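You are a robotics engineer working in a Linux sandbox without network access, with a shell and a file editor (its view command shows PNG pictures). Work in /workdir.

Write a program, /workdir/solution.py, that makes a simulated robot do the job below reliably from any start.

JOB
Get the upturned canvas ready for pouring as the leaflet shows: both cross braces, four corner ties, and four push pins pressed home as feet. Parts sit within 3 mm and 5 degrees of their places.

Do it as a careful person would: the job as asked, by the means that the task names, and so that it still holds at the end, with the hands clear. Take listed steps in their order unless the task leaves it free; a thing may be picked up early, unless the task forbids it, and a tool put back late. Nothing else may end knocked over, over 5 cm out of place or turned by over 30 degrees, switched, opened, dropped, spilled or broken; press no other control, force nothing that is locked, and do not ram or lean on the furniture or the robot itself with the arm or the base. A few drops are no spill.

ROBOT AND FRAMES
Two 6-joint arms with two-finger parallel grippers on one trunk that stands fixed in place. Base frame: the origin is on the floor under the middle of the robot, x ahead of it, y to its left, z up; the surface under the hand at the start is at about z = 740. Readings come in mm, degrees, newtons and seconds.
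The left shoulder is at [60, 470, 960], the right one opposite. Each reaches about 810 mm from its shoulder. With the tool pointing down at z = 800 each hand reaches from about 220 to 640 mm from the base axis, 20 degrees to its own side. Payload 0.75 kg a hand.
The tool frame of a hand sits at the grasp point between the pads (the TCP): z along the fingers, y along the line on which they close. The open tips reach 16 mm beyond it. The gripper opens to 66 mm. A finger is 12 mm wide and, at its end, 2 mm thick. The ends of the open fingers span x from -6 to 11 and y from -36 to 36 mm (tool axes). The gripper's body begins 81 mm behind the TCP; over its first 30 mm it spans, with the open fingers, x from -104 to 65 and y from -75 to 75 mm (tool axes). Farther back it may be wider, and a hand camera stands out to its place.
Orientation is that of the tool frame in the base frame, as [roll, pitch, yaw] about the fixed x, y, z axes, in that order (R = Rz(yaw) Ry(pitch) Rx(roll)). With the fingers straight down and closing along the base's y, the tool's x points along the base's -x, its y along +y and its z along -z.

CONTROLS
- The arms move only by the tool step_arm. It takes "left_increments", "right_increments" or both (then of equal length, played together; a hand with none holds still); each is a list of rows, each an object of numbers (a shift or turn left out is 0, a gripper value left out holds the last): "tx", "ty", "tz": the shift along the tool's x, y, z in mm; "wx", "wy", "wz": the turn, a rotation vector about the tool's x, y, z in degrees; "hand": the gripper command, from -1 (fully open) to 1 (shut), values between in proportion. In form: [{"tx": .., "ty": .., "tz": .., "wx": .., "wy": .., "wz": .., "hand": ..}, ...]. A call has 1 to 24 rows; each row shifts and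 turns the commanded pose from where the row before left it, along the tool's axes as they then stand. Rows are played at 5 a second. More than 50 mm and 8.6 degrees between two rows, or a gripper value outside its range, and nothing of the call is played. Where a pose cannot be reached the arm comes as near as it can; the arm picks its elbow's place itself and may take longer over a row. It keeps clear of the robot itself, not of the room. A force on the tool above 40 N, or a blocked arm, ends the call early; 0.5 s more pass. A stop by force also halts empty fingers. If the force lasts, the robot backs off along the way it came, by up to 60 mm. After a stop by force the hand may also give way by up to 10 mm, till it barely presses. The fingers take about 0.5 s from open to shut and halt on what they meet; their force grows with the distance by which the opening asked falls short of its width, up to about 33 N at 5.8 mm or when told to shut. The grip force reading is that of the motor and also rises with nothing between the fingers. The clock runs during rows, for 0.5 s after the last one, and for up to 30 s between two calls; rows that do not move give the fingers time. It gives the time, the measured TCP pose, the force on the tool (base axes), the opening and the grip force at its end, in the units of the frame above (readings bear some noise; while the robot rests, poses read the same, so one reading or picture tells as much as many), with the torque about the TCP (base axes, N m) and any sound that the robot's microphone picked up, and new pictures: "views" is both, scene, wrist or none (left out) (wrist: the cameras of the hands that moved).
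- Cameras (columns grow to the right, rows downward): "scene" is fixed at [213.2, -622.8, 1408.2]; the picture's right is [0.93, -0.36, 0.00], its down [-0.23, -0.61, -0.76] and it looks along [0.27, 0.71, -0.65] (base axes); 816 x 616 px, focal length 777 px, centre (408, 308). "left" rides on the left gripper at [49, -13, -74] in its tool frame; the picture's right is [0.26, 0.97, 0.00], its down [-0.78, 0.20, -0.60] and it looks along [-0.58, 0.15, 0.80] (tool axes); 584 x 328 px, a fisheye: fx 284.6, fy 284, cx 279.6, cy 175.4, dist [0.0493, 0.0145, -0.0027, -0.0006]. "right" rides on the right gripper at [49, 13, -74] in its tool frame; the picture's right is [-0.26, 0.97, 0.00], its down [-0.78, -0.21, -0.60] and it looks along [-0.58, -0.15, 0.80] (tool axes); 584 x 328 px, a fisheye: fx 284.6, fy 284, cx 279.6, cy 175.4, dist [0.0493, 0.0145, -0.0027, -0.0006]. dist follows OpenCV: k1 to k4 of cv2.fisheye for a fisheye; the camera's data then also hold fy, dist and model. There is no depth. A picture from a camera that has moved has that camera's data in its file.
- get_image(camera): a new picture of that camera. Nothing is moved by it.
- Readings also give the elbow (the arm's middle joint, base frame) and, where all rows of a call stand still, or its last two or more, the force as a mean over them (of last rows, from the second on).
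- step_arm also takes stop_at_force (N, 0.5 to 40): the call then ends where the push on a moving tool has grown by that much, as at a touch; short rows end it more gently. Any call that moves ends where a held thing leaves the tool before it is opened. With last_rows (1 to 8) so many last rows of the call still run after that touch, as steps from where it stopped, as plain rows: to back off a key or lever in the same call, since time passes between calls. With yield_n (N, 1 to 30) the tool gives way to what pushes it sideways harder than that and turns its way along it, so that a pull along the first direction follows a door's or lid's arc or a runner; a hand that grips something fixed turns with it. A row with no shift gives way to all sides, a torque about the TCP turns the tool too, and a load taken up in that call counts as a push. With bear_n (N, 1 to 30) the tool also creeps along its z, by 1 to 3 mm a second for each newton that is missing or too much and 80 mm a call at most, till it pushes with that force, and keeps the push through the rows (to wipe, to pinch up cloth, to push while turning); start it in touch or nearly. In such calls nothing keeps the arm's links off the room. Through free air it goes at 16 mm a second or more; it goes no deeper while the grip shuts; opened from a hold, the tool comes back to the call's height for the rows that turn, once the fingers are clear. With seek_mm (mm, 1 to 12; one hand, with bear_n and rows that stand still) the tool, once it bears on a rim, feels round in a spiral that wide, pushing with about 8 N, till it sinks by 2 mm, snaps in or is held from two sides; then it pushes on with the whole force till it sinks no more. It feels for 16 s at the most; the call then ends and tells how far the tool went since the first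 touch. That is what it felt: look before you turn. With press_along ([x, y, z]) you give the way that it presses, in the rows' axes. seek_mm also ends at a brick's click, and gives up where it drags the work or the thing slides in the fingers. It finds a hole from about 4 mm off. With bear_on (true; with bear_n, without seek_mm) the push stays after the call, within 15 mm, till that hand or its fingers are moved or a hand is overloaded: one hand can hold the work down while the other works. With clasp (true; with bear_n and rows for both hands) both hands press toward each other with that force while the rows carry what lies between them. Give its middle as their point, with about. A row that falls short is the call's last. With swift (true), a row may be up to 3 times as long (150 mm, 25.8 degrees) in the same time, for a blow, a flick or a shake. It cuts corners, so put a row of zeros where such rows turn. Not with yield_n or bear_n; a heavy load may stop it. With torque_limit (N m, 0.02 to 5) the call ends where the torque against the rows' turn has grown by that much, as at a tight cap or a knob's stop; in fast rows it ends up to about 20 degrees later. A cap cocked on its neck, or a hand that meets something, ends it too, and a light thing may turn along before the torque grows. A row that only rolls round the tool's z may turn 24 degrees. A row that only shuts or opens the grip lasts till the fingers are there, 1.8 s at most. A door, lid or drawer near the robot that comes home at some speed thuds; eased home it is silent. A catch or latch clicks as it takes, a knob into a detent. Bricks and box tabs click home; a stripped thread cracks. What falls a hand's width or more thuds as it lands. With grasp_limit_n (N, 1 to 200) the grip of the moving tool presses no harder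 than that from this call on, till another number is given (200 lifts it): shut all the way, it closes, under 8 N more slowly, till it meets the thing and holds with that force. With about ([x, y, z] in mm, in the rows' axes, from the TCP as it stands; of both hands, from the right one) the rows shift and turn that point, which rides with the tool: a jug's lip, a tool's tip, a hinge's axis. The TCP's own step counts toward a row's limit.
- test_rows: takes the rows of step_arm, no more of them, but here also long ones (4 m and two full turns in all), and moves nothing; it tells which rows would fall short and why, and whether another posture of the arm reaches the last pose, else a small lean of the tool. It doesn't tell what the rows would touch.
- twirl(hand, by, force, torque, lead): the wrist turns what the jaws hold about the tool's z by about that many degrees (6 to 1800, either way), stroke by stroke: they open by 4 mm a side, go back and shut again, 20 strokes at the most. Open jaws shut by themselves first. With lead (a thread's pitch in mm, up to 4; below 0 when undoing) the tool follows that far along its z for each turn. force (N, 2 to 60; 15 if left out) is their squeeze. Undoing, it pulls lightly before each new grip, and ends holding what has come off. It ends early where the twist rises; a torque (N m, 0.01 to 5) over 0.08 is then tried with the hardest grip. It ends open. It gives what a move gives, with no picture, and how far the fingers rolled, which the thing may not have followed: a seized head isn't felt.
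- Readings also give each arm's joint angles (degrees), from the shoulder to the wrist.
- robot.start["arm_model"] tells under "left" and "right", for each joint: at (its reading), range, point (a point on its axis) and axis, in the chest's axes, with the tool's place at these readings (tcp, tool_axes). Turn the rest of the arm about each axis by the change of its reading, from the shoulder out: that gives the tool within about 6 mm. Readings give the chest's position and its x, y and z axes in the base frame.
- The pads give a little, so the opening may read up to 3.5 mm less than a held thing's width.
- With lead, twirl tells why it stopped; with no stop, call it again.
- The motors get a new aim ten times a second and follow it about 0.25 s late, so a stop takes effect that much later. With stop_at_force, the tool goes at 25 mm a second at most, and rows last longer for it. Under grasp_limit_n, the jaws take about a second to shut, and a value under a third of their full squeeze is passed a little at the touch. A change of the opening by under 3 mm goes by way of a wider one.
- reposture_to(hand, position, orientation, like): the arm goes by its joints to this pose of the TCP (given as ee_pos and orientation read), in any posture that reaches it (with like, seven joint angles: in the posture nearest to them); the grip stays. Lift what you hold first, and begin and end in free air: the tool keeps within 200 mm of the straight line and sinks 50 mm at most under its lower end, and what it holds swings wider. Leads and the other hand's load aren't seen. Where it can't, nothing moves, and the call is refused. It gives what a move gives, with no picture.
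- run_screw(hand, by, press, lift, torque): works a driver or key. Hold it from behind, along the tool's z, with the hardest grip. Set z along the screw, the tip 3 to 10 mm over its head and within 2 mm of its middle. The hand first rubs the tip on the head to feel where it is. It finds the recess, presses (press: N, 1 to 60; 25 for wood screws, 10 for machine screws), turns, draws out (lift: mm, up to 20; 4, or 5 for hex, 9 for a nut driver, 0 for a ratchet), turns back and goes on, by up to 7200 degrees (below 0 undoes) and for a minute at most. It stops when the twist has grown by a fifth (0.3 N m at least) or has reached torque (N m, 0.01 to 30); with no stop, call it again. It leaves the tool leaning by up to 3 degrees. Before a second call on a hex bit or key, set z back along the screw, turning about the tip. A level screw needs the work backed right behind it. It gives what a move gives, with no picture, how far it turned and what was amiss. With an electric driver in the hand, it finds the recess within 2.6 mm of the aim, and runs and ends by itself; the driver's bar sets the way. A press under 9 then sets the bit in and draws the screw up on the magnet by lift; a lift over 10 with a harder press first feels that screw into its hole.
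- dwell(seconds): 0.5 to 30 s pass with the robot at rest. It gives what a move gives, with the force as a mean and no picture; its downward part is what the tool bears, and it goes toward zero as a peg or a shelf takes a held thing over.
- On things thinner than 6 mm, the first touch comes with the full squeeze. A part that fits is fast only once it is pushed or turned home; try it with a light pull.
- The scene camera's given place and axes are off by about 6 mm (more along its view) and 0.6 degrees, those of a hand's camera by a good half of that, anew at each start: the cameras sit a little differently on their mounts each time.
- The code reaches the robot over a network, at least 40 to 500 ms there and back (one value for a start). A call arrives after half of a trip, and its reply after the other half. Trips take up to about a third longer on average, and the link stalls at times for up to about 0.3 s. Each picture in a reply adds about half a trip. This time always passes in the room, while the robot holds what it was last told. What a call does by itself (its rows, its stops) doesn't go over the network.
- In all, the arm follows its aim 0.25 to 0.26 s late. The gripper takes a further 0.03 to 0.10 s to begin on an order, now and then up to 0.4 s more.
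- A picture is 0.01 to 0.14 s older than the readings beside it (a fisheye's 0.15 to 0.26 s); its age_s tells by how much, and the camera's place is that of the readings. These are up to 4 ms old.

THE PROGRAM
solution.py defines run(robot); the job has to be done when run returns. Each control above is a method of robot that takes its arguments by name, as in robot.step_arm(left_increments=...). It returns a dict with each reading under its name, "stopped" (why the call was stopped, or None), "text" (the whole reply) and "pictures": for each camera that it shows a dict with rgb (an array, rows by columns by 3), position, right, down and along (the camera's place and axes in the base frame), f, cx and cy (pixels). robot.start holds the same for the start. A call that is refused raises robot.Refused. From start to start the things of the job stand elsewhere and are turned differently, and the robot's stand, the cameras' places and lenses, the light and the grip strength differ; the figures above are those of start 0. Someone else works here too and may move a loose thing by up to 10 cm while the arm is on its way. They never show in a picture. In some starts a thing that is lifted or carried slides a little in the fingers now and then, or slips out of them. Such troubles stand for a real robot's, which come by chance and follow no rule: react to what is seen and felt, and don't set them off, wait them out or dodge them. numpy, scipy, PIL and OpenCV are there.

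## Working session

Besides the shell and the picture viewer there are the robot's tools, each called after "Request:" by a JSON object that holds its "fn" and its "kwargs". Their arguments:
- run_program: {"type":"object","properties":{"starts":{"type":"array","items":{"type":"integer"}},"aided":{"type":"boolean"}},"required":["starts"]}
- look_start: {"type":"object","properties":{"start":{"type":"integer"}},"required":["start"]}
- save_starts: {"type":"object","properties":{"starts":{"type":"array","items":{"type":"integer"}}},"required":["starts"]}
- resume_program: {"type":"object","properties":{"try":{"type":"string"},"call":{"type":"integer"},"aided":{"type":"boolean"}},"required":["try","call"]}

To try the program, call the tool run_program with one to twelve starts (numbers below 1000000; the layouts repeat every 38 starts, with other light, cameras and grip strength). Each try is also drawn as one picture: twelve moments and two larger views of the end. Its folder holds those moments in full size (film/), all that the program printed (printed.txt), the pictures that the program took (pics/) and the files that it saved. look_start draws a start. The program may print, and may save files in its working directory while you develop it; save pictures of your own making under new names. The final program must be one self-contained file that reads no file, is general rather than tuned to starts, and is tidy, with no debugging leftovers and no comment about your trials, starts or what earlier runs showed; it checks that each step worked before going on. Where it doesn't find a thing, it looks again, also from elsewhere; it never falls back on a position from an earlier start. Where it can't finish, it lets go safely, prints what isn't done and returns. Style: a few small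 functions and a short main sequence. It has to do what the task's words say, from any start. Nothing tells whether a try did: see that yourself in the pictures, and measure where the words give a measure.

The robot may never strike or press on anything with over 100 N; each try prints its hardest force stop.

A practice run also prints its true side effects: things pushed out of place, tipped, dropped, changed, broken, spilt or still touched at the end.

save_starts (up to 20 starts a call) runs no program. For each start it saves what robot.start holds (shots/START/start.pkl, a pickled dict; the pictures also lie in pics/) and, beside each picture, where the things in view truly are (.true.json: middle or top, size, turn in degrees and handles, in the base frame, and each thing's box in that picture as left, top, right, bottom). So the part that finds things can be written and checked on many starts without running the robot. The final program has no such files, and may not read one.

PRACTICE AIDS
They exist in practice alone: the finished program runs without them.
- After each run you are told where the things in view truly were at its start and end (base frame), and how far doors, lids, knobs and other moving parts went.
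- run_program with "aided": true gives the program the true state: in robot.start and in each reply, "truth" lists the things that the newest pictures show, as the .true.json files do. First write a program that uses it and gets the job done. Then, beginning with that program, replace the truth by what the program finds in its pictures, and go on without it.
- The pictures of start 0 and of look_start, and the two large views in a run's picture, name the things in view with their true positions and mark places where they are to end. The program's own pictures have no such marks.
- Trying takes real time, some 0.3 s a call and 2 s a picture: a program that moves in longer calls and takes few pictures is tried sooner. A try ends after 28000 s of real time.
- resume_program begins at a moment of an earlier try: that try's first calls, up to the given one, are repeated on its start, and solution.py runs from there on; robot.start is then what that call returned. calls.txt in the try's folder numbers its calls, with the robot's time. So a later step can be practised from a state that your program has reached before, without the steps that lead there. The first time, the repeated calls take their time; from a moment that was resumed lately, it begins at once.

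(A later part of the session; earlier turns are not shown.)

```bash
cd /workdir && cat src/c_*.py src/d_*.py
```

```text
# ---------------------------------------------------------------- braces and ties

BAR_WIDTH, TIE_HOLE = 20., (HOLE - PEG) / np.sqrt(2)
HALF_SIZE = {'lower brace': (89.5, 10, 5), 'upper brace': (89.5, 10, 5), 'tie': (48.8, 10, 4.5), 'pin': (9, 9, 15)}


def bar_outline(kind):
    """The rim of a bar's top face, and the marks on that face."""
    x, y, z = HALF_SIZE[kind]
    r = 9 if kind == 'tie' else .5
    gap = NOTCH_HALF + 1 if kind == 'lower brace' else 0
    rim = line_edges((x, r - y, z), (x, y - r, z), (1, 0, 0), LESS_RED, 1)
    for s in (-1, 1):
        rim += line_edges((gap, s * y, z), (x - r, s * y, z), (0, s, 0), LESS_RED, 2)
        if kind == 'tie':
            rim += arc_edges((x - r, s * (y - r), z), r, s * np.arange(7, 90, 12), LESS_RED)
    marks = {'tie': arc_edges((TIE_HOLE, 0, z), 3.2, range(0, 360, 15), (1, 0, 0)),
             'lower brace': line_edges((NOTCH_HALF, -8, z), (NOTCH_HALF, 8, z), (1, 0, 0), ANY, 2), 'upper brace': rim[:1]}
    return turned_edges(rim, (0, 180)), turned_edges(marks[kind], (0, 180))


OUTLINES = {kind: bar_outline(kind) for kind in ('lower brace', 'upper brace', 'tie')}


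def bar_edges(kind, view, pose):
    """A bar's marks and its outline in the picture: the rim, or the foot where the side is in view."""
    outline, marks = OUTLINES[kind][0].copy(), OUTLINES[kind][1]
    outline[facing(view, pose, outline) > 0, 2] *= -1
    return np.vstack([outline, marks])


def fit_bar(kind, views, guess, spread, reaches):
    return fit_edges(views, functools.partial(bar_edges, kind), guess, spread, reaches)


# ---------------------------------------------------------------- push pins
# A pin's frame lies in the middle of its red body, with z from the needle to the head.

PIN_PROFILE = np.array([[-14.61, 0], [-14.6, 8.5], [-14.3, 8.82], [-11.7, 8.82], [-7.25, 6.12], [7.3, 6.12],
                        [10.95, 8.38], [13.4, 8.38], [14.6, 7.75], [14.61, 0]])  # z, radius
NEEDLE_TIP, PIN_HEAD = -23.5 * UP, 14.5 * UP


def pin_edges(change, view, pose):
    """A pin's outline in the picture: the lines where its faces turn away, and the arcs of its rims between them."""
    eye, (z, r) = apply(inv(pose), view.camera[:3, 3]), PIN_PROFILE.T
    facing_eye, slopes, edges = np.degrees(np.arctan2(eye[1], eye[0])), np.diff(r) / np.diff(z), []
    away = np.degrees(np.arccos(np.clip((r[1:] + slopes * (eye[2] - z[1:])) / norm(eye[:2]), -1, 1)))
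    for k, side in itertools.product(range(1, len(z) - 1), (-1, 1)):
        if slopes[k - 1] > slopes[k]:
            angles = [facing_eye + side * a for a in range(4, 180, 8) if (a < away[k - 1]) != (a < away[k])]
            edges += arc_edges((0, 0, z[k]), r[k], angles, change)
        if 0 < away[k] < 180:
            out = rot('z', facing_eye + side * away[k])[:, 0]
            edges += line_edges(r[k] * out + z[k] * UP, r[k + 1] * out + z[k + 1] * UP, out, change, 1.3)
    edges, levels = np.array(edges), np.linspace(z[1], z[-2], 30)[:, None, None]
    crossings = eye + (edges[:, :3] - eye) * (levels - eye[2]) / (edges[:, 2:3] - eye[2] + 1e-9)
    return edges[(norm(crossings[..., :2]) > np.interp(crossings[..., 2], z, r) - .15).all(0)]


def fit_pin(views, guess, spread, reaches):
    """Find a pin's outline by its colour, then place it finely by its contrast."""
    rough = fit_edges(views, functools.partial(pin_edges, YELLOWER), guess, spread, reaches)
    fine = fit_edges(views, functools.partial(pin_edges, ANY), rough.pose, np.multiply(spread, .6), (2, 2))
    return fine if rough.share > .3 else rough


def pin_pose(centre, azimuth, tilt):
    return frame(rot('z', azimuth) @ rot('y', tilt), centre)


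def unrolled(pose):
    """The same pin, with its y axis level."""
    return pin_pose(pose[:3, 3], np.degrees(np.arctan2(pose[1, 2], pose[0, 2])), angle(pose[:3, 2], UP))


def needle_sign(view, pose):
    """How much a thin ridge stands out where the needle would be."""
    across = unit(np.cross(pose[:3, 2], pose[:3, 3] - view.camera[:3, 3]))
    axis = apply(pose, np.outer(np.arange(-21, -15, .5), UP))
    uv = view.project(axis[:, None] + np.arange(-4, 4.1, .25)[:, None] * across)
    usable = (sample(view.clear, uv) > .99).all(1)
    if angle(pose[:3, 2], view.camera[:3, 3] - axis[-1]) < 90:
        usable &= (sample(view.red, uv) < .2).all(1)
    if usable.sum() < 4:
        return 0
    strip = np.log(sample(view.light, uv)[usable])
    left, middle, right = strip[:, :-14], strip[:, 7:-7], strip[:, 14:]
    ridge = middle - np.clip(middle, np.minimum(left, right), np.maximum(left, right))
    return np.median(abs(ridge), 0).max()


# ---------------------------------------------------------------- one arm

# Expected size of an arm's errors: joint offsets, their sine and cosine parts, pose of its base, pose of its camera.
ERROR_SPREAD = np.array([1.2, 1.5, 1.5, 4, 4, 4] + [.4] * 12 + [15] * 3 + [.4] * 3 + [3] * 3 + [.35] * 3)
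DEAD_BAND = np.array([.35, .8, .35, .15, .12, .4])  # how far a joint's command leads it before it moves
STIFFNESS = np.array([1.7, 4.4, 4.5, 1., 1.2, .18])  # N m per degree
WIDE, FINGERTIP = 66., (PAD_X, 0, TIP_Z)


class Trouble(Exception):
    """A step did not go as planned."""


class Arm:
    def __init__(self, robot, name):
        self.robot, self.name, self.side = robot, name, SIDES[name]
        self.errors = np.zeros(len(ERROR_SPREAD))
        self.grip, self.parked, self.snapped = -1., False, False
        self.balances = [white_balance(robot.start['pictures'][name]['rgb'])]
        self.read(robot.start)
        self.aim = self.q
        self.mount = inv(self.reading) @ camera_pose(robot.start['pictures'][name])

    def read(self, reply):
        axes = Rotation.from_euler('xyz', reply[self.name + '_orientation'], degrees=True).as_matrix()
        self.reading = frame(axes, reply[self.name + '_ee_pos'])
        self.q = inverse(self.side, self.reading)
        self.snapped |= 'snap' in reply['text']
        self.opening, self.force = reply[self.name + '_width'], np.array(reply[self.name + '_contact_force'])

    def true(self, reading, errors=None):
        """Where the tool is at this reading."""
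        e = self.errors if errors is None else errors
        q = inverse(self.side, reading)
        bent = q + e[:6] + e[6:12] * np.sin(np.radians(q)) + e[12:18] * np.cos(np.radians(q))
        return twist(e[18:24]) @ forward(self.side, bent) @ inv(forward(self.side, q)) @ reading

    def joints(self, pose):
        """The joint readings at which the tool is truly at this pose."""
        e = self.errors
        q = bent = inverse(self.side, inv(twist(e[18:24])) @ pose)
        for _ in range(3):
            q = bent - e[:6] - e[6:12] * np.sin(np.radians(q)) - e[12:18] * np.cos(np.radians(q))
        return np.r_[q[:5], (q[5] + 180) % 360 - 180]

    def camera(self, reading, errors):
        return self.true(reading, errors) @ self.mount @ twist(errors[24:])

    @property
    def pose(self):
        return self.true(self.reading)

    def rows(self, waypoints, step, rest):
        poses, q = [forward(self.side, self.aim)], self.aim
        for goal in waypoints:
            for n in itertools.count(1):
                leg = [forward(self.side, at) for at in np.linspace(q, goal, n + 1)]
                moves = np.array([untwist(inv(a) @ b) for a, b in zip(leg, leg[1:])])
                if norm(moves[:, :3]).max() <= step and norm(moves[:, 3:]).max() <= 8:
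                    break
            poses, q = poses + leg[1:], goal
        poses += poses[-1:] * rest
        return [dict(zip(('tx', 'ty', 'tz', 'wx', 'wy', 'wz'), untwist(inv(a) @ b).round(4).tolist()), hand=self.grip)
                for a, b in zip(poses, poses[1:])]

    def play(self, waypoints, step=25, rest=0, touching=False):
        """Aim the joints through these angles, in rows of at most step mm."""
        rows = self.rows(waypoints, step, rest)
        for first in range(0, len(rows), 24):
            try:
                reply = self.robot.step_arm(**{self.name + '_increments': rows[first:first + 24]})
            except self.robot.Refused as refusal:
                raise Trouble(str(refusal))
            self.read(reply)
            if reply['stopped']:
                self.aim = self.q
                raise Trouble(reply['stopped'])
        self.aim = waypoints[-1] if len(waypoints) else self.aim
        if not touching:
            self.aim = self.q + np.clip(self.aim - self.q, -DEAD_BAND, DEAD_BAND)
        note(h=self.name, aim=self.aim, q=self.q, pose=self.pose, force=self.force)  # DBG

    def follow(self, waypoints, step=25, **options):
        """Go through these joint angles, with every joint's aim leading by its dead band."""
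        moves = np.diff([self.q, *waypoints], axis=0)
        leads = .85 * DEAD_BAND * np.tanh(6 * moves / (norm(moves)[:, None] + 1))
        ahead = [q - .8 * move + lead if k == 0 else q + lead
                 for q, move, lead in zip(waypoints, moves, leads) if norm(move) > .05 for k in (0, 1)]
        self.play(ahead, step, **options)

    def move(self, pose, step=15, **options):
        self.follow([self.joints(pose)], step, **options)

    def jacobian(self, point):
        """How a point of the tool moves (x, y, z) and how the tool yaws, per degree of each joint."""
        pose, nudged = self.pose, [self.true(forward(self.side, self.q + d)) for d in np.eye(6) * .01]
        return np.array([self.miss(other, point, pose) for other in nudged]).T / .01

    def miss(self, goal, point, pose=None):
        pose = self.pose if pose is None else pose
        return np.r_[apply(goal, point) - apply(pose, point), untwist(goal @ inv(pose))[5]]

    def steer(self, point, way):
        """The change of aim that moves a point by x, y, z and yaw: by the free-running wrist, and the shoulder to sink."""
        slopes, change = self.jacobian(point), np.zeros(6)
        change[[1, 3, 4, 5]] = np.linalg.solve(slopes[:, [1, 3, 4, 5]], way)
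        if change[1] < 0 or way[2] >= 0:
            change[1], change[3:] = 0, np.linalg.solve(slopes[[0, 1, 3], 3:], np.delete(way, 2))
        return change / max(1, abs(change).max() / 4)

    def glide(self, goal, point=FINGERTIP, level=1., pace=2., gain=.6, tries=14):
        """Ease a point of the tool down to a pose, to within level of it sideways. Gives False if it is held up."""
        stalls, shoulder_joint = 0, np.eye(6)[1]
        for _ in range(tries):
            miss, before, lead = self.miss(goal, point), self.q[1], (self.aim - self.q)[1]
            note(glide=miss, force=self.force, lead=self.aim - self.q)  # DBG
            aside, height = norm(miss[:2]), -miss[2]
            if aside < level and height < 1:
                return True
            sink = min(.7 * height, pace) * (height >= 1) * (.4 if aside > level + height / 3 else 1)
            change = self.steer(point, np.r_[gain * miss[:2], -sink, gain * miss[3]])
            slack = max(0, .6 * DEAD_BAND[1] - lead) if sink else min(0, .3 * DEAD_BAND[1] - lead)
            self.play([self.aim + change + slack * shoulder_joint], 5, touching=True)
            stalls = (stalls + 1) * (self.q[1] - before < .45 * change[1])
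            if stalls > 1 and (self.aim - self.q)[1] > DEAD_BAND[1] + .3 and self.force[2] > 4:
                break
        return self.miss(goal, point)[2] > -1

    def shake(self, point, radius):
        """Rub a point of the tool round in a spiral, out and back in, yawing to and fro."""
        turns = np.linspace(0, 1, 25)[1:, None]
        ways = np.sin(np.pi * turns) * np.sin(2 * np.pi * (turns * [4, 4, 0, 5.5] + [0, .25, 0, 0])) * [radius, radius, 0, 1.4]
        eased = self.q + np.clip(self.aim - self.q, -1.7 * DEAD_BAND[1], 1.7 * DEAD_BAND[1])
        self.play([eased + self.steer(point, way) for way in ways], 45, touching=True)

    def press(self, point, force, way=np.zeros(4)):
        """Bear down harder on a point of the tool by this force, as it moves this way."""
        torque = -np.degrees(self.jacobian(point)[2]) / 1000 * force
        self.play([self.aim + torque / STIFFNESS + self.steer(point, way)], 2.5, touching=True)

    def settle(self, goal, point=FINGERTIP, level=.5, height=1., turn=1., yaw=None, tries=20):
        """Bring a point of the tool to within level and height (mm) and turn (degrees) of a pose."""
        stuck = np.zeros(6)
        for k in range(tries):
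            miss = apply(goal, point) - apply(self.pose, point)
            twisted = untwist(goal @ inv(self.pose))[3:]
            note(settle=k, miss=np.r_[miss, twisted], q=self.q, lead=self.aim - self.q, level=level)  # DBG
            leaning, turned = norm(twisted[:2]) > turn, abs(twisted[2]) > (yaw or turn)
            if norm(miss[:2]) < level and abs(miss[2]) < height and not leaning and not turned:
                return True
            need, slopes = self.joints(goal) - self.q, self.jacobian(point)[:3]
            if not leaning and norm(miss) < 4:
                need[3:] = 0, 0, twisted[2] / self.pose[2, 2] * turned
            if abs(miss[2]) < height / 2:
                need[:3] = np.insert(np.linalg.solve(slopes[:2, [0, 2]], (miss - slopes[:, 3:] @ need[3:])[:2]), 1, 0)
            else:
                need[:3] = np.linalg.solve(slopes[:, :3], miss - slopes[:, 3:] @ need[3:])
            active = abs(need) > np.r_[.4 * level / norm(slopes.T[:3]), .15, .15, .05]
            way, before = np.sign(need) * active, self.q
            free_play = np.maximum(.75 * DEAD_BAND - way * (self.aim - self.q), 0)
            relax = .3 * (self.q - self.aim) * ~active
            self.play([self.aim + way * (free_play + .75 * abs(need) + .04 * stuck) + relax], step=4, touching=k > 0)
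            stuck = np.minimum(stuck + 1, 3) * active * (way * (self.q - before) < .25 * abs(need))
        return False

    def fingers(self, opening):
        self.grip = float(np.clip(1 - 2 * opening / WIDE, -1, 1))
        self.play([], rest=3)

    def photo(self):
        picture = self.robot.get_image(camera=self.name)['pictures'][self.name]
        if len(self.balances) < 15:
            self.balances.append(white_balance(picture['rgb']))
        note(look=self.name, pose=self.pose, camera=self.camera(self.reading, self.errors), gains=np.median(self.balances, 0), opening=self.opening, reading=self.reading)  # DBG
        return View(picture, self.camera(self.reading, self.errors), np.median(self.balances, 0))

    def look(self, margin=6):
        return self.photo().past_fingers(self.pose, self.opening, margin)
```

```bash
cd /workdir && cat src/e_*.py src/f_*.py src/g_*.py
```

```text
# ---------------------------------------------------------------- what stands where, and moving clear of it

GRID, GRID_CENTRE, GRID_HALF = 2., shift(460, 60, 0), (320, 520)  # maps of the bench: step, middle and extent
BOARD_HALF, HOLDER, HOLDER_HALF = (135, 265, 3), shift(0, 244, 8.5), (100, 18, 5.5)
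LEAFLET_HALF, LEAFLET_SLOPE = (152, 210, 1), 61.
BODY_FRONT, BODY_TOP = 178., 832.  # the robot keeps its hands out of this corner
CLEAR_SIGHT = unit(np.array([0, -.3, 1]))  # where a hand's camera looks past the fingers, in its own axes


def box_corners(pose, half):
    return apply(pose, np.array(list(itertools.product((-1, 1), repeat=3))) * half)


def box_skin(pose, half, step):
    """Points all over the faces of a box."""
    spans = [np.linspace(-h, h, 2 + int(2 * h / step)) for h in half]
    faces = [np.meshgrid(*[span[[0, -1]] if i == k else span for i, span in enumerate(spans)]) for k in range(3)]
    return apply(pose, np.vstack([np.reshape(face, (3, -1)).T for face in faces]))


@functools.lru_cache
def hand_points(opening):
    """Points on the fingers, the two camera housings, the body and the wrist, in the tool frame."""
    points = []
    for finger in finger_corners(opening):
        for low, high, n in zip(finger, finger[1:], (16, 2, 2, 3)):
            sections = np.linspace(low, high, n)
            points.append(np.linspace(sections[:, [0, 1, 0, 2]], sections[:, [2, 3, 1, 3]], 5).reshape(-1, 3))
    blocks = [((54, 0, -86), (11, 26, 11)), ((-79, 0, -119), (27, 24, 21)), ((0, 0, -91), (33, 75, 13)),
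              ((0, 0, -170), (35, 35, 65))]
    return np.vstack(points + [box_skin(shift(*middle), half, 15) for middle, half in blocks])


def cells(points):
    """Rows and columns of points in the maps."""
    at = np.clip(points[..., :2] - GRID_CENTRE[:2, 3] + GRID_HALF, 0, np.multiply(2, GRID_HALF)) / GRID + .5
    return at[..., 1].astype(int), at[..., 0].astype(int)


def cell_place(col, row):
    return np.array([col, row]) * GRID - GRID_HALF + GRID_CENTRE[:2, 3]


@dataclass(eq=False)
class Part:
    kind: str
    pose: np.ndarray
    studied: bool = False

    def box(self, grow=0):
        return self.pose, np.add(HALF_SIZE[self.kind], grow)


class Bench:
    """The arms, and all that is known of the things on the table."""

    def __init__(self, robot):
        self.arms = [Arm(robot, name) for name in SIDES]
        self.canvas = self.board = self.leaflet = None
        self.cloth = np.full(np.add(cells(np.full(2, 1e4)), 1), TABLE, 'f4')
        self.loose, self.fitted, self.failed_grips = [], [], []
        self.surveys = self.confirmed = 0
        self.redraw()

    def fitted_parts(self):
        return [Part(slot.kind, self.canvas @ slot.pose) for slot in self.fitted]

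    def boxes(self, but):
        boxes = [part.box() for part in self.loose + self.fitted_parts() if part is not but]
        if self.canvas is not None:
            for side in (self.canvas @ frame(rot('z', turn)) for turn in range(0, 360, 90)):
                boxes.append((side @ shift(HOLE, 0, -1), (CANVAS_HALF - HOLE, CANVAS_HALF, 1)))
                boxes += [(side @ shift(HOLE, y, 4), (3, 3, 4)) for y in (-PEG, PEG)]
        if self.board is not None:
            boxes += [(self.board, BOARD_HALF), (self.board @ HOLDER, HOLDER_HALF)]
        return boxes + ([] if self.leaflet is None else [(self.leaflet, LEAFLET_HALF)])

    def redraw(self, but=None):
        """Map the heights of everything but one part, as they are and widened by several margins."""
        heights = self.cloth.copy()
        for box in self.boxes(but):
            points = box_skin(*box, 1.4)
            np.maximum.at(heights, cells(points), points[:, 2].astype('f4'))
        self.heights = {margin: cv2.dilate(heights, disc(margin / GRID)) for margin in (0, 2, 6, 14)}

    def headroom(self, points, margin):
        return (points[:, 2] - self.heights[margin][cells(points)]).min()


def strain(arm, pose):
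    """How awkward a pose is for an arm: 0 is easy, infinite is out of reach or too near the robot's own body."""
    q = arm.joints(pose)
    spare = np.array([q[2] - 38, q[4] - 16, 120 - q[4], 2 * (68 - q[1]), 135 - abs(q[3]), 3 * (170 - abs(q[5])), 22])
    if spare.min() >= 0 and pose[0, 3] < BODY_FRONT + 220:
        hand = apply(forward(arm.side, q), hand_points(WIDE))
        spare[-1] = 3 * np.maximum(hand[:, 0] - BODY_FRONT, hand[:, 2] - BODY_TOP).min()
    return np.inf if spare.min() < 0 else (np.maximum(1 - spare / 22, 0) ** 2).sum() * 6


def travel(bench, arm, goal, load=np.zeros((0, 3)), **options):
    """Go up, across and down to a pose, as low as is clear. The other arm first gets out of the way."""
    for other in bench.arms:
        if other is not arm:
            park(bench, other)
    arm.parked = False
    cross(bench, arm, goal, load, **options)


def cross(bench, arm, goal, load=np.zeros((0, 3)), **options):
    body = np.vstack([hand_points(round(arm.opening)), hand_points(round(WIDE * (1 - arm.grip) / 2)), load])
    for level in np.arange(TABLE + 32, TABLE + 200, 8):
        ends = [arm.joints(shift(z=max(0, level - apply(pose, body)[:, 2].min())) @ pose) for pose in (arm.pose, goal)]
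        way = np.linspace(*ends, 2 + int(np.abs((ends[1] - ends[0]) * [1, 1, 1, .4, .4, .2]).max()))
        if all(bench.headroom(apply(arm.true(forward(arm.side, q)), body), 14) > 10 for q in way):
            break
    dbg('cross', arm.name, level, ends[1])
    arm.follow([*ends, arm.joints(goal)], 30 if len(load) else 42, **options)


def park(bench, arm):
    if not arm.parked:
        cross(bench, arm, frame(rot('z', -25 * arm.side) @ DOWN, (270, 390 * arm.side, 960)))
        arm.parked = True


def aimed(bench, arm, target, lean, sideways, roll, distance, floor=0.):
    """A pose that shows a target in the clear part of the picture, drawn back as far as reach and room ask."""
    out = target - shoulder(arm.side)
    axes = rot('z', np.degrees(np.arctan2(out[1], out[0]))) @ rot('y', -lean) @ rot('x', sideways) @ DOWN @ rot('z', roll)
    pose = frame(axes, target - axes @ apply(arm.mount, distance * CLEAR_SIGHT))
    pose[2, 3] = max(pose[2, 3], floor)
    for _ in range(80):
        if bench.headroom(apply(pose, hand_points(WIDE)), 14) < 12:
            pose[2, 3] += 4
        elif arm.joints(pose)[2] < 45:
            pose[:2, 3] -= 5 * unit(out[:2])
    return pose


# ---------------------------------------------------------------- calibrating the arms on the canvas

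# Tool attitudes for calibration: lean away from the shoulder, lean sideways, roll, camera's distance.
CALIBRATION_VIEWS = [(0, 0, 0, 270), (20, 20, -50, 200), (25, 0, -110, 240), (40, -10, -155, 190), (15, -25, -40, 180),
                     (10, 25, 30, 190), (25, -15, 80, 170), (40, 10, 150, 210), (15, 0, 0, 150)]


def solve_errors(arms, shots, canvas):
    """Fit the arms' errors and the canvas's place to the shots. Gives that place and the worst misfit."""
    def unpack(x):
        return flat(x[0], x[1], FRAME_TOP, x[2]), dict(zip(arms, x[3:].reshape(len(arms), -1) * ERROR_SPREAD))

    def misfits(x):
        place, errors = unpack(x)
        return np.concatenate([weight @ untwist(inv(seen) @ inv(arm.camera(reading, errors[arm])) @ place)
                               for arm, reading, seen, weight, _ in shots] + [x[3:]])

    first = np.concatenate([canvas[:2, 3], [yaw_of(canvas)]] + [arm.errors / ERROR_SPREAD for arm in arms])
    result = least_squares(misfits, first, max_nfev=4, x_scale=100.)
    canvas, errors = unpack(result.x)
    for arm in arms:
        arm.errors = errors[arm]
    return canvas, np.abs(result.fun).max()


def past_parts(view, parts):
    return view.without([box_corners(part.pose @ shift(x), np.array(HALF_SIZE[part.kind]) / [4, 1, 1])
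                         for part in parts for x in np.linspace(-.75, .75, 4) * HALF_SIZE[part.kind][0]], 1)


def search_canvas(view, near, fitted=()):
    """The canvas in a picture, close to a pose or else anywhere round it; None if it isn't there."""
    for span, yaws in ((48, (-5, 0, 5)), (160, range(-42, 43, 6))):
        fits = []
        for rough in [spot_canvas(view, near @ shift(z=dz), span, yaws) for dz in (0, -15, 15)]:
            bare = past_parts(view, [Part(slot.kind, rough @ slot.pose) for slot in fitted])
            fits.append(fit_canvas(bare, rough, [20] * 3 + [6] * 3, (20, 12, 12, 8, 6, 4, 3, 2, 2)))
        fit = max(fits, key=lambda fit: fit.matched)
        dbg('calshot', fit.matched, fit.share, untwist(fit.pose))
        if fit.matched > 180 and fit.share > .75:
            return fit
    return None


def calibrate(bench):
    """Look at the canvas from many sides. Gives the views if they agree with one another, else None."""
    canvas, shots, worst = shift(z=FRAME_TOP) @ GRID_CENTRE @ shift(-25, -60), [], np.inf
    for arm in bench.arms:
        arm.errors = 0 * arm.errors
    for arm, attitude in itertools.product(bench.arms, CALIBRATION_VIEWS):
        pose = aimed(bench, arm, canvas[:3, 3], *attitude, floor=FRAME_TOP + 90)
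        if strain(arm, pose) == np.inf:
            dbg('skip', attitude, arm.joints(pose))
            continue
        travel(bench, arm, pose, rest=1)
        view = arm.look(margin=12)
        fit = search_canvas(view, canvas)
        if fit:
            noise = np.linalg.inv(fit.information) * 4 + np.diag(np.square([.4] * 3 + [.12] * 3))
            shots.append((arm, arm.reading, inv(view.camera) @ fit.pose, np.linalg.cholesky(np.linalg.inv(noise)).T, view))
            canvas, worst = solve_errors(bench.arms, shots, canvas)
    dbg('cal', untwist(canvas), worst, len(shots))
    if worst > 6 or min(sum(shot[0] is arm for shot in shots) for arm in bench.arms) < 5:
        return None
    for arm, reading, _, _, view in shots:
        view.camera = arm.camera(reading, arm.errors)
    bench.canvas = canvas
    return [shot[-1] for shot in shots]


# ---------------------------------------------------------------- finding the things on the table

# Arm, spot in the board's frame, lean and roll of the tool.
SURVEY_VIEWS = [(1, (150, -40), 20, 30), (1, (80, -210), 10, 70), (1, (-70, -210), 0, 30), (1, (-140, -60), 0, -60),
                (0, (-140, 60), 0, 60), (0, (-110, 240), 0, -20), (0, (20, 220), 10, -70), (0, (150, 290), 15, 60),
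                (0, (150, 110), 20, -30), (0, (0, 60), 10, 0)]
FIGURE, FIGURE_HALF = shift(69, -127), (52, 52)  # the leaflet's brown view from above, from the middle of its foot


def board_green(view):
    return (view.red < -.03) & (view.red > -.13) & (abs(view.yellow) < .05)


def bar_brown(view):
    return (view.red > .1) & (view.red < .24) & (view.yellow > .04) & (view.yellow < view.red + .01)


def pin_red(view):
    return view.red - 1.2 * abs(view.yellow) > .16


def cloth_dye(view):
    return (view.light > 120) & ((view.yellow > np.maximum(.15, 1.9 * view.red)) | (view.yellow < -.1) | (view.red < -.18))


def fuse(views, layer, points):
    """The mean of a layer over the views, at points in rows and columns. Near and steep views count most."""
    total, weights = 0, 1e-7
    for view in views:
        toward = view.camera[:3, 3] - points
        seen = sample(np.dstack([layer(view) * view.clear, view.clear]), view.project(points))
        weight = (toward[..., 2] / norm(toward)) ** 6 / norm(toward)
        total, weights = total + seen[..., 0] * weight, weights + seen[..., 1] * weight
    return (total / weights).astype('f4')


def bench_map(views, layer, height):
    return fuse(views, layer, apply(shift(z=height) @ GRID_CENTRE, lattice(GRID_HALF, GRID)))


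def match_rectangle(image, half, yaws):
    """Score, cell and yaw of the best place for a filled rectangle with an empty border; 1 is a perfect match."""
    found = []
    for yaw in yaws:
        beyond = (abs(lattice([int(norm(half[:2]) / GRID + 4) * GRID] * 2, GRID) @ rot('z', yaw))[..., :2] - half[:2]).max(2)
        inside, border = (beyond < 0) & (beyond > -14), (beyond > 2) & (beyond < 9)
        kernel = inside / inside.sum() - .8 * border / border.sum()
        _, score, _, cell = cv2.minMaxLoc(cv2.filter2D(image, -1, kernel, borderType=cv2.BORDER_CONSTANT))
        found.append((score, cell, yaw))
    return max(found)


def erase(image, box):
    rows, cols = cells(box_corners(*box))
    cv2.fillConvexPoly(image, cv2.convexHull(np.c_[cols, rows].astype('i4')), 0)


def find_fixtures(bench, views):
    """Place the board and the leaflet. Gives whether both are known now."""
    green = bench_map(views, board_green, BOARD) - .5
    erase(green, (bench.canvas, (CANVAS_HALF, CANVAS_HALF, 1)))
    score, cell, yaw = match_rectangle(green + .5, BOARD_HALF, np.arange(-10, 10.1, .5))
    dbg('board', score, cell_place(*cell), yaw)
    if score > .45:
        bench.board = flat(*cell_place(*cell), BOARD - BOARD_HALF[2], yaw)
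    if bench.board is None:
        return False
    strip, found = lattice((66, 260), GRID), []
    for ahead in range(130, 290, 3):
        foot = bench.board @ frame(rot('y', -LEAFLET_SLOPE), (ahead, 0, -BOARD_HALF[2]))
        brown = fuse(views[::2], lambda view: (view.red > .04) & (view.yellow > .04), apply(foot @ FIGURE, strip))
        score, (col, row), _ = match_rectangle(brown, FIGURE_HALF, [0])
        found.append((score - .02 * abs(strip[row, col, 0]), foot @ shift(LEAFLET_HALF[0], strip[row, col, 1])))
    score, pose = max(found, key=lambda item: item[0])
    dbg('leaflet', score, apply(pose, (-LEAFLET_HALF[0], 0, 0)))
    if score > .4:
        bench.leaflet = pose
    return bench.leaflet is not None


def map_cloth(views):
    heights = np.arange(TABLE + 6, TABLE + 70, 10)
    filled = [cv2.morphologyEx(bench_map(views, cloth_dye, z), cv2.MORPH_OPEN, disc(3)) > .7 for z in heights]
    return np.max([np.where(there, z + 5, TABLE) for there, z in zip(filled, heights)], 0).astype('f4')


def best_views(views, point, count):
    def merit(view):
        toward = view.camera[:3, 3] - point
        return view.sees(point + lattice((15, 15), 15).reshape(-1, 3)).mean() ** 2 * toward[2] / norm(toward) ** 2

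    return sorted(views, key=merit, reverse=True)[:count]


def lap_faces_up(views, pose):
    """Whether the top of a brace is cut across on both sides of its middle."""
    points = apply(pose @ shift(z=HALF_SIZE['upper brace'][2]), lattice((45, 6), 1))
    steps = []
    for view in best_views(views, pose[:3, 3], 4):
        light = np.log(sample(view.light, view.project(points)).mean(0) + 1)
        step = abs(light[3:] - light[:-3])
        steps.append(step[29:59].max() - np.percentile(np.r_[step[:26], step[62:]], 70))
    dbg('lap', np.array(steps))
    return np.median(steps) > .1


def find_bars(bench, views):
    """The loose braces and ties. They are looked for on the board first, then on top of other things."""
    bars, known = [], bench.fitted_parts()
    for height in (BOARD + 7, FRAME_TOP, FRAME_TOP + 11):
        brown = bench_map(views, bar_brown, height) - .3
        for kind, count in (('upper brace', 2), ('tie', 4)):
            for _ in range(count - sum(HALF_SIZE[part.kind] == HALF_SIZE[kind] for part in known + bars)):
                for box in [(bench.board @ HOLDER, np.add(HOLDER_HALF, 2))] + [part.box(3) for part in known + bars]:
                    erase(brown, box)
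                score, cell, yaw = match_rectangle(brown + .3, HALF_SIZE[kind], range(0, 180, 3))
                guess = flat(*cell_place(*cell), height - 2, yaw)
                fit = fit_bar(kind, best_views(views, guess[:3, 3], 4), guess, (5, 5, 6, 3, 6, 4), (14, 10, 7, 5, 3, 2))
                dbg('bar', kind, score, fit.share, fit.pose[:3, 3], fit.pose[2, :2], yaw)
                if score < (.45 if kind == 'tie' else .62) or fit.share < .45:
                    break
                bars.append(Part('lower brace' if kind != 'tie' and lap_faces_up(views, fit.pose) else kind, fit.pose))
        if sum(part.kind != 'pin' for part in known + bars) == 6:
            break
    return bars


def solve_pin(views, centre):
    """The best pin pose round a point, whichever way it lies, and how sure it is which end has the needle."""
    spread, edges = [6] * 3 + [30] * 3, functools.partial(pin_edges, YELLOWER)
    guesses = [pin_pose(centre, 0, 0)] + [pin_pose(centre, azimuth, 90) for azimuth in range(0, 180, 30)]
    guesses += [pin_pose(centre, azimuth, 50) for azimuth in range(0, 360, 90)]
    best = max((fit_edges(views, edges, guess, spread, (18, 12, 8, 5, 3)) for guess in guesses), key=lambda fit: fit.share)
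    ways = [fit_pin(views, best.pose @ frame(rot('x', turn)), spread, (5, 3)) for turn in (0, 180)]
    needles = [sum(needle_sign(view, fit.pose) for view in views) + 1.5 * fit.share for fit in ways]
    dbg('pin', ways[0].pose[:3, 3], ways[0].pose[:3, 2], np.array([f.share for f in ways]), ways[0].seen, np.array(needles))
    return ways[np.argmax(needles)], abs(needles[0] - needles[1])


def find_pins(bench, views):
    heights, masked = (749, 756, 765, 774), [past_leaflet(bench, view) for view in views]
    red = np.array([cv2.GaussianBlur(bench_map(masked, pin_red, z), (0, 0), 2) for z in heights])
    pins, known = [], [part for part in bench.fitted_parts() if part.kind == 'pin']
    for _ in range(8):
        for layer, pin in itertools.product(red, known + pins):
            erase(layer, pin.box(4))
        level, row, col = np.unravel_index(red.argmax(), red.shape)
        dbg('red', red.max(), cell_place(col, row), heights[level])
        if red.max() < .35 or len(known + pins) == 4:
            break
        centre = np.r_[cell_place(col, row), heights[level]]
        fit, _ = solve_pin([past_canvas(bench, view, centre) for view in best_views(views, centre, 4)], centre)
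        red[:, max(row - 3, 0):row + 4, max(col - 3, 0):col + 4] = 0
        if fit.matched > 60 and all(norm(fit.pose[:3, 3] - pin.pose[:3, 3]) > 12 for pin in known + pins):
            pins.append(Part('pin', fit.pose))
    return pins


def past_leaflet(bench, view):
    """A view without the leaflet, whose pictures look like parts."""
    tiles = lattice((105, 175), 70).reshape(-1, 3)
    return view.without([box_corners(bench.leaflet @ shift(*tile), (40, 35, 1)) for tile in tiles], 0)


def past_canvas(bench, view, point):
    """A view without the canvas, if that may hide something at this point beside it."""
    if abs(apply(inv(bench.canvas), point)[:2]).max() < CANVAS_HALF + 3 or point[2] > FRAME_TOP - 5:
        return view
    tiles = lattice((88, 88), 44).reshape(-1, 3)
    return view.without([box_corners(bench.canvas @ shift(*tile), (22, 22, 0)) for tile in tiles], 1)


def survey(bench, views=()):
    """Look over the whole bench, each time from other angles, and note what lies where."""
    views, variant = list(views), bench.surveys % 3
    bench.surveys += 1
    for index, spot, lean, roll in SURVEY_VIEWS:
        arm = bench.arms[index]
        pose = aimed(bench, arm, apply(bench.board, (*spot, 8)), lean, (0, 12, -12)[variant], roll + (0, 35, -35)[variant], 220)
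        if strain(arm, pose) < np.inf:
            travel(bench, arm, pose, rest=1)
            views.append(arm.look())
    find_fixtures(bench, views)
    masked = [past_leaflet(bench, view) for view in views]
    bench.cloth = map_cloth(masked[-len(SURVEY_VIEWS):])
    bench.loose = find_bars(bench, masked) + find_pins(bench, views)
    bench.redraw()
```

```bash
cd /workdir && cat src/h_*.py src/j_*.py; cat dev/log.py; cat s.sh d.sh c.sh build.sh
```

```text
# ---------------------------------------------------------------- choosing arm and grip

TIP = shift(-PAD_X, 0, -TIP_Z)  # the tool, from the middle of the fingers' ends
PIN_RADIUS = 8.5


@dataclass(eq=False)
class Grip:
    """The tool in the frame of a part."""
    tool: np.ndarray
    cost: float
    can_fit: bool = True


@dataclass
class Hold:
    """The tool and the part, as a grip puts them at some place, and how far the fingers may open there."""
    cost: float
    tool: np.ndarray
    part: np.ndarray
    opening: float


@dataclass
class Move:
    cost: float
    arm: Arm
    part: Part
    take: Hold
    put: Hold
    final: bool
    held: np.ndarray = None  # the part's pose in the tool
    view: View = None  # the last picture of it


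def bar_grips(kind):
    """Grips across a bar: where along it, and how the hand leans. The first places show the camera both ends."""
    places = {4: 0, 20: 1, -14: 1.5} if kind == 'tie' else {46: 0, 57: 1, 27: 1, -27: 3, -46: 4}
    return [Grip(frame(rot('y', lean) @ DOWN, (-along, 0, 2 - HALF_SIZE[kind][2] + 4.5 * abs(rot('y', lean)[0, 2]))) @ TIP,
                 cost + ((lean - 8) / 25) ** 2)
            for along, cost in places.items() for lean in range(-32, 49, 8)]


def pin_grip(lean):
    """A grip with the hand leaning from the pin's axis by this much; above 0 the camera is on the head's side."""
    size = abs(lean)
    past_axis = min(size / 9, 6.3 - 4.5 * abs(rot('y', lean)[0, 0]))
    along = np.interp(size, (0, 30, 40, 50, 90, 130, 140), (-12, -10, -9, -6.5, 0, 6.5, 9))
    cost = np.interp(size, (0, 40, 50, 65, 90, 105, 140), (0, 0, 1.5, 1.5, 0, .5, 3)) + 3 * (-55 < lean < 0)
    return Grip(frame(rot('y', lean) @ DOWN, (-np.sign(lean) * past_axis, 0, along)) @ TIP, cost, size < 55)


GRIPS = {kind: bar_grips(kind) for kind in OUTLINES}
GRIPS['pin'] = [pin_grip(way * lean) for lean in (4, 20, 35, 40, 45, 50, 65, 78, 90, 105, 120, 135) for way in (1, -1)]


def crowding(bench, kind, tool):
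    """What the things round a pose cost, how far the hand must stay above it, and how far it may open."""
    choices = []
    for slack, cost in ((15, 0), (8, 1), (4, 3)):
        opening = 2 * HALF_SIZE[kind][1] + slack
        hand = hand_points(opening)
        fingers, body = apply(tool, hand[hand[:, 2] > -30]), apply(tool, hand[hand[:, 2] <= -30])
        lift = max(0, 1.3 - bench.headroom(fingers, 0), 3 - bench.headroom(body, 2))
        tight = [bench.headroom(fingers, 2) / 3, bench.headroom(fingers, 6) / 3, bench.headroom(body, 6) / 8 - 1,
                 bench.headroom(body, 14) / 12 - 1]
        cost += lift * 1.5 - np.clip(tight, -1, 0) @ [4, 1, 3, 1]
        choices.append((cost if lift < 5 else np.inf, lift, opening))
        if cost < 1:
            break
    return min(choices)


def holds(bench, kind, pose, options, rolls=range(0, 360, 15)):
    """For each arm and grip among the options, the best way to hold a part in this pose, where there is one."""
    best = {}
    for turned in [pose @ frame(rot('z', roll)) for roll in (rolls if kind == 'pin' else (0, 180))]:
        for arm, grip in options:
            tool = turned @ grip.tool
            if tool[2, 2] > -.55 or abs(tool[2, 1]) > .55:
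                continue
            cost = strain(arm, tool) + grip.cost / 2 + 12 * tool[2, 1] ** 2
            cost += sum(5 * np.exp(-(norm(untwist(inv(tool) @ failed)) / 18) ** 2) for failed in bench.failed_grips)
            if cost < (best[arm, grip].cost if (arm, grip) in best else np.inf):
                extra, lift, opening = crowding(bench, kind, tool)
                if cost + extra < (best[arm, grip].cost if (arm, grip) in best else np.inf):
                    best[arm, grip] = Hold(cost + extra, shift(z=lift) @ tool, turned, opening)
    return best


def resting_places(bench, kind):
    """Free places where a part may be laid down for another grip, each with a cost."""
    spots = apply(bench.board, lattice((105, 245), 35).reshape(-1, 3))
    if kind == 'pin':
        yield from ((1, bench.canvas @ pin_pose((-86, 0, PIN_RADIUS), azimuth, 90)) for azimuth in range(150, 211, 10))
        places = [(0, pin_pose((x, y, BOARD + PIN_RADIUS), azimuth, 90)) for x, y, _ in spots for azimuth in range(90, 271, 20)]
    else:
        half = HALF_SIZE[kind][2]
        places = [(0, flat(x, y, BOARD + half, yaw)) for x, y, _ in spots for yaw in range(0, 180, 20)]
        places += [(2, bench.board @ flat(-BOARD_HALF[0] - 23, y, half - BOARD_HALF[2], 90)) for y in range(-150, 151, 25)]
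    for cost, pose in places:
        skin = box_skin(pose, np.add(HALF_SIZE[kind], 5), 8)
        ground = pose[2, 3] - min(HALF_SIZE[kind])
        if bench.heights[0][cells(skin)].min() > ground - 2 and bench.heights[6][cells(skin)].max() < ground + 2:
            yield cost, pose


def moves_between(part, takes, puts, extra, final):
    return [Move(takes[arm, grip].cost + put.cost + extra, arm, part, takes[arm, grip], put, final)
            for (arm, grip), put in puts.items() if (arm, grip) in takes]


def cheapest(options, count):
    return [key for arm in {arm for arm, _ in options}
            for key in sorted((key for key in options if key[0] is arm), key=lambda key: options[key].cost)[:count]]


def plan(bench, slot):
    """The next move toward filling a slot: straight into it, or else to a place that allows a better grip."""
    kind, options = slot.kind, list(itertools.product(bench.arms, GRIPS[slot.kind]))
    takes, moves = {}, []
    for part in [part for part in bench.loose if part.kind == kind]:
        bench.redraw(but=part)
        takes[part] = holds(bench, kind, unrolled(part.pose) if kind == 'pin' else part.pose, options)
        fits = holds(bench, kind, bench.canvas @ slot.pose, [(arm, grip) for arm, grip in options if grip.can_fit])
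        moves += moves_between(part, takes[part], fits, 0, True)
    if any(takes.values()) and min([move.cost for move in moves], default=np.inf) > 7:
        bench.redraw()
        useful = {key for ways in takes.values() for key in cheapest(ways, 8)}
        for cost, pose in resting_places(bench, kind):
            onward = holds(bench, kind, pose, cheapest(fits, 8), (0, 180))
            if onward:
                cost += 6 + min(hold.cost + fits[key].cost for key, hold in onward.items())
                puts = holds(bench, kind, pose, useful, (-20, 0, 20, 160, 180, 200))
                moves += [move for part in takes for move in moves_between(part, takes[part], puts, cost, False)]
    if not moves:
        raise Trouble(f'no {kind} can be reached')
    return min(moves, key=lambda move: move.cost)


# ---------------------------------------------------------------- the job

CORNERS = [frame(rot('z', turn)) for turn in (0, 270, 90, 180)]  # the far ones first
SLOTS = ([Part('lower brace', flat(0, 0, -5, 90)), Part('upper brace', flat(0, 0, -5, 0))]
         + [Part('tie', corner @ flat((HOLE + PEG) / 2, (HOLE + PEG) / 2, 4.5, -45)) for corner in CORNERS]
         + [Part('pin', corner @ shift(HOLE, HOLE, 14.5)) for corner in CORNERS])


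def advance(bench, slot):
    """Make one move toward filling a slot. If it goes wrong, the part is put back."""
    move = plan(bench, slot)
    bench.redraw()
    dbg('PLAN', slot.kind, move.arm.name, move.final, move.cost, move.part.pose[:3, 3], move.put.part[:3, 3], angle(move.take.tool[:3, 2], -UP), angle(move.put.tool[:3, 2], -UP))
    if slot.kind == 'pin' and not move.part.studied:
        return study_pin(bench, move.part)
    try:
        if reach_for(bench, move):
            pick(bench, move)
            install(bench, move, slot) if move.final else lay_down(bench, move, move.put)
    except Trouble:
        bench.failed_grips.append(move.take.tool)
        if move.arm.grip == 1 and move.arm.opening > 7:
            lay_down(bench, move, move.take)
        raise


def recover(bench):
    """Lift the hands clear, and find everything anew."""
    bench.redraw()
    for arm in bench.arms:
        if not arm.parked:
            arm.move(shift(z=max(5, FRAME_TOP + 90 - arm.pose[2, 3])) @ arm.pose, 10)
            arm.grip = -1.
    locate_canvas(bench)
    survey(bench)


def confirm(bench):
    """Check the part that was fitted last. One that is not in its place counts as loose again."""
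    slot = bench.fitted[-1]
    (distance, turn), = inspect(bench, [slot])
    if distance > (6 if slot.kind == 'pin' else 2.5) or turn > (15 if slot.kind == 'pin' else 4):
        bench.fitted.pop()
        raise Trouble(f'the {slot.kind} is not in its place')
    bench.confirmed += 1


def work(bench):
    troubles, lost = 0, False
    while bench.confirmed < len(SLOTS) and troubles < 7:
        ckpt(f'{len(bench.fitted)}_{LOG.n}', bench)  # DBG
        try:
            if lost:
                recover(bench)
                lost = False
            elif bench.confirmed < len(bench.fitted):
                confirm(bench)
            else:
                advance(bench, SLOTS[len(bench.fitted)])
        except Trouble as trouble:
            dbg('TROUBLE', trouble)
            troubles, lost = troubles + 1, True


def run(robot):
    robot = Log(robot)  # DBG
    bench = Bench(robot)
    views = calibrate(bench) or calibrate(bench)
    find_fixtures(bench, views)
    bench.redraw()
    survey(bench, views)
    work(bench)
    for arm in bench.arms:
        park(bench, arm)


import pickle, builtins
np.set_printoptions(precision=2,suppress=True,linewidth=200)
class Log:
    def __init__(s,robot):
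        global LOG
        LOG=s;s.txt=open('dbg.txt','w')
        s.r=robot;s.start=robot.start;s.Refused=robot.Refused;s.f=open('log.pkl','wb');s.n=0;s.t=0;s.truth=[];s.put('start',{},robot.start)
    def put(s,name,kw,r):
        if r.get('truth'):s.truth=r['truth']
        s.t=r.get('time_s',s.t);r=dict(r);r['pictures']={c:{k:v for k,v in p.items() if k!='rgb'} for c,p in (r.get('pictures') or {}).items()}
        pickle.dump(dict(n=s.n,name=name,kw=kw,r=r),s.f);s.f.flush()
        x=[l for l in r['text'].split('\n') if l and not l.startswith(('left','right','chest','time','taken','stops so'))]
        if x:dbg('!!',x)
    def note(s,**kw):
        pickle.dump(dict(n=s.n,name='note',**kw),s.f);s.f.flush()
    def __getattr__(s,name):
        def f(**kw):
            r=getattr(s.r,name)(**kw);s.n+=1;s.put(name,kw,r);return r
        return f
LOG=None
def dbg(*a):
    if LOG: builtins.print(f'{LOG.n} {LOG.t:.0f}s',*[round(float(x),2) if isinstance(x,(float,np.floating)) else x for x in a],file=LOG.txt,flush=True)
def note(**kw):
    if LOG: LOG.note(**kw)
def checkpoint(name,arms,**kw):
    pickle.dump(dict(n=LOG.n,arms=[{k:v for k,v in a.__dict__.items() if k!='robot'} for a in arms],**kw),open(f'ck_{name}.pkl','wb'))
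def restore(run,name,robot):
    import glob
    d=pickle.load(open(sorted(glob.glob(f'/workdir/runs/{run}/ck_{name}.pkl'))[-1],'rb'));arms=[]
    for x in d['arms']:
        a=Arm.__new__(Arm);a.__dict__.update(x);a.robot=robot;arms.append(a)
    if LOG:LOG.n=d['n']
    return arms,d
def truth(name=''):
    return [(t['centre'],t.get('yaw'),t.get('tilt')) for t in LOG.truth if name in t['name']]
def ckpt(name,bench,**kw):
    d=dict(bench.__dict__);d.pop('arms');d.pop('heights')
    d['loose']=[dict(p.__dict__) for p in bench.loose];d['fitted']=[SLOTS.index(s) for s in bench.fitted]
    checkpoint(name,bench.arms,bench=d,**kw)
def rest(run,name,robot):
    arms,d=restore(run,name,robot);b=Bench.__new__(Bench);b.__dict__.update(d['bench']);b.arms=arms
    b.loose=[Part(**p) for p in b.loose];b.fitted=[SLOTS[i] for i in b.fitted];b.redraw();return b
def true_frame(canvas,T):
    c=[t for t in T if 'canvas' in t['name']]
    if not c:return None
    c=c[0];y=yaw_of(canvas);return flat(*c['centre'][:2],764,(c['yaw']-y+45)%90-45+y)
def near_truth(bench,part):
    C=true_frame(bench.canvas,LOG.truth);T=[t for t in LOG.truth if part.kind.split()[-1] in t['name']]
    if C is None or not T:return ''
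    p=apply(C@inv(bench.canvas)@part.pose,(0,0,-3.5*(part.kind=='pin')));t=min(T,key=lambda t:norm(p-t['centre']))
    return f"TRUE {(t['centre']-p).round(1)} t{t['tilt']}"
#!/bin/sh
# one-line summaries of runs
for d in /workdir/runs/$1*; do python3 - $d <<'P'
import sys,re
d=sys.argv[1];o=[];last=''
try:L=open(d+'/dbg.txt').read().split('\n')[:-1]
except Exception:L=[]
for l in L:
    w=l.split()
    if len(w)<3:continue
    if w[2]=='CHECK':
        m=re.search(r'TRUE \[(.*)\] t(\d+)',l);k=w[3][0].upper()
        if m:
            v=[float(x) for x in m.group(1).split()];t=int(m.group(2));t=min(t,180-t);e=sum(x*x for x in v)**.5
            o.append(k+(f'({e:.1f},{t})@{w[0]}' if e>1.8 or t>2 else ''))
        else:o.append(k)
    elif w[2]=='TROUBLE':o.append(f'[{w[0]} '+' '.join(w[3:])[:70]+']')
    elif w[2]=='PLAN':o.append('.' if 'True' in l else ',')
    elif w[2]=='down' and last=='down':o.append('~')
    elif w[2]=='!!' and 'snap' not in l and 'left the tool' not in l:o.append('{'+l[:60]+'}')
    last=w[2]
print(d.split('/')[-1],*(L[-1].split()[:2] if L else ''),''.join(o))
P
done
#!/bin/sh
# dbg of newest (or given) run
d=$(ls -d /workdir/runs/${1:-}* | tail -1); sed 's/  */ /g;s/\[ /[/g;s/ \]/]/g;s/\([^0-9]\)0\./\1./g' $d/dbg.txt
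sed 's/  */ /g;s/\[ /[/g;s/ \]/]/g;s/\([^0-9]\)0\./\1./g'
#!/bin/sh
# usage: build.sh dev/eN.py   (experiment)
cd /workdir && cat src/[a-y]_*.py dev/log.py "$@" > solution.py && python3 -m py_compile solution.py && wc -l solution.py
```

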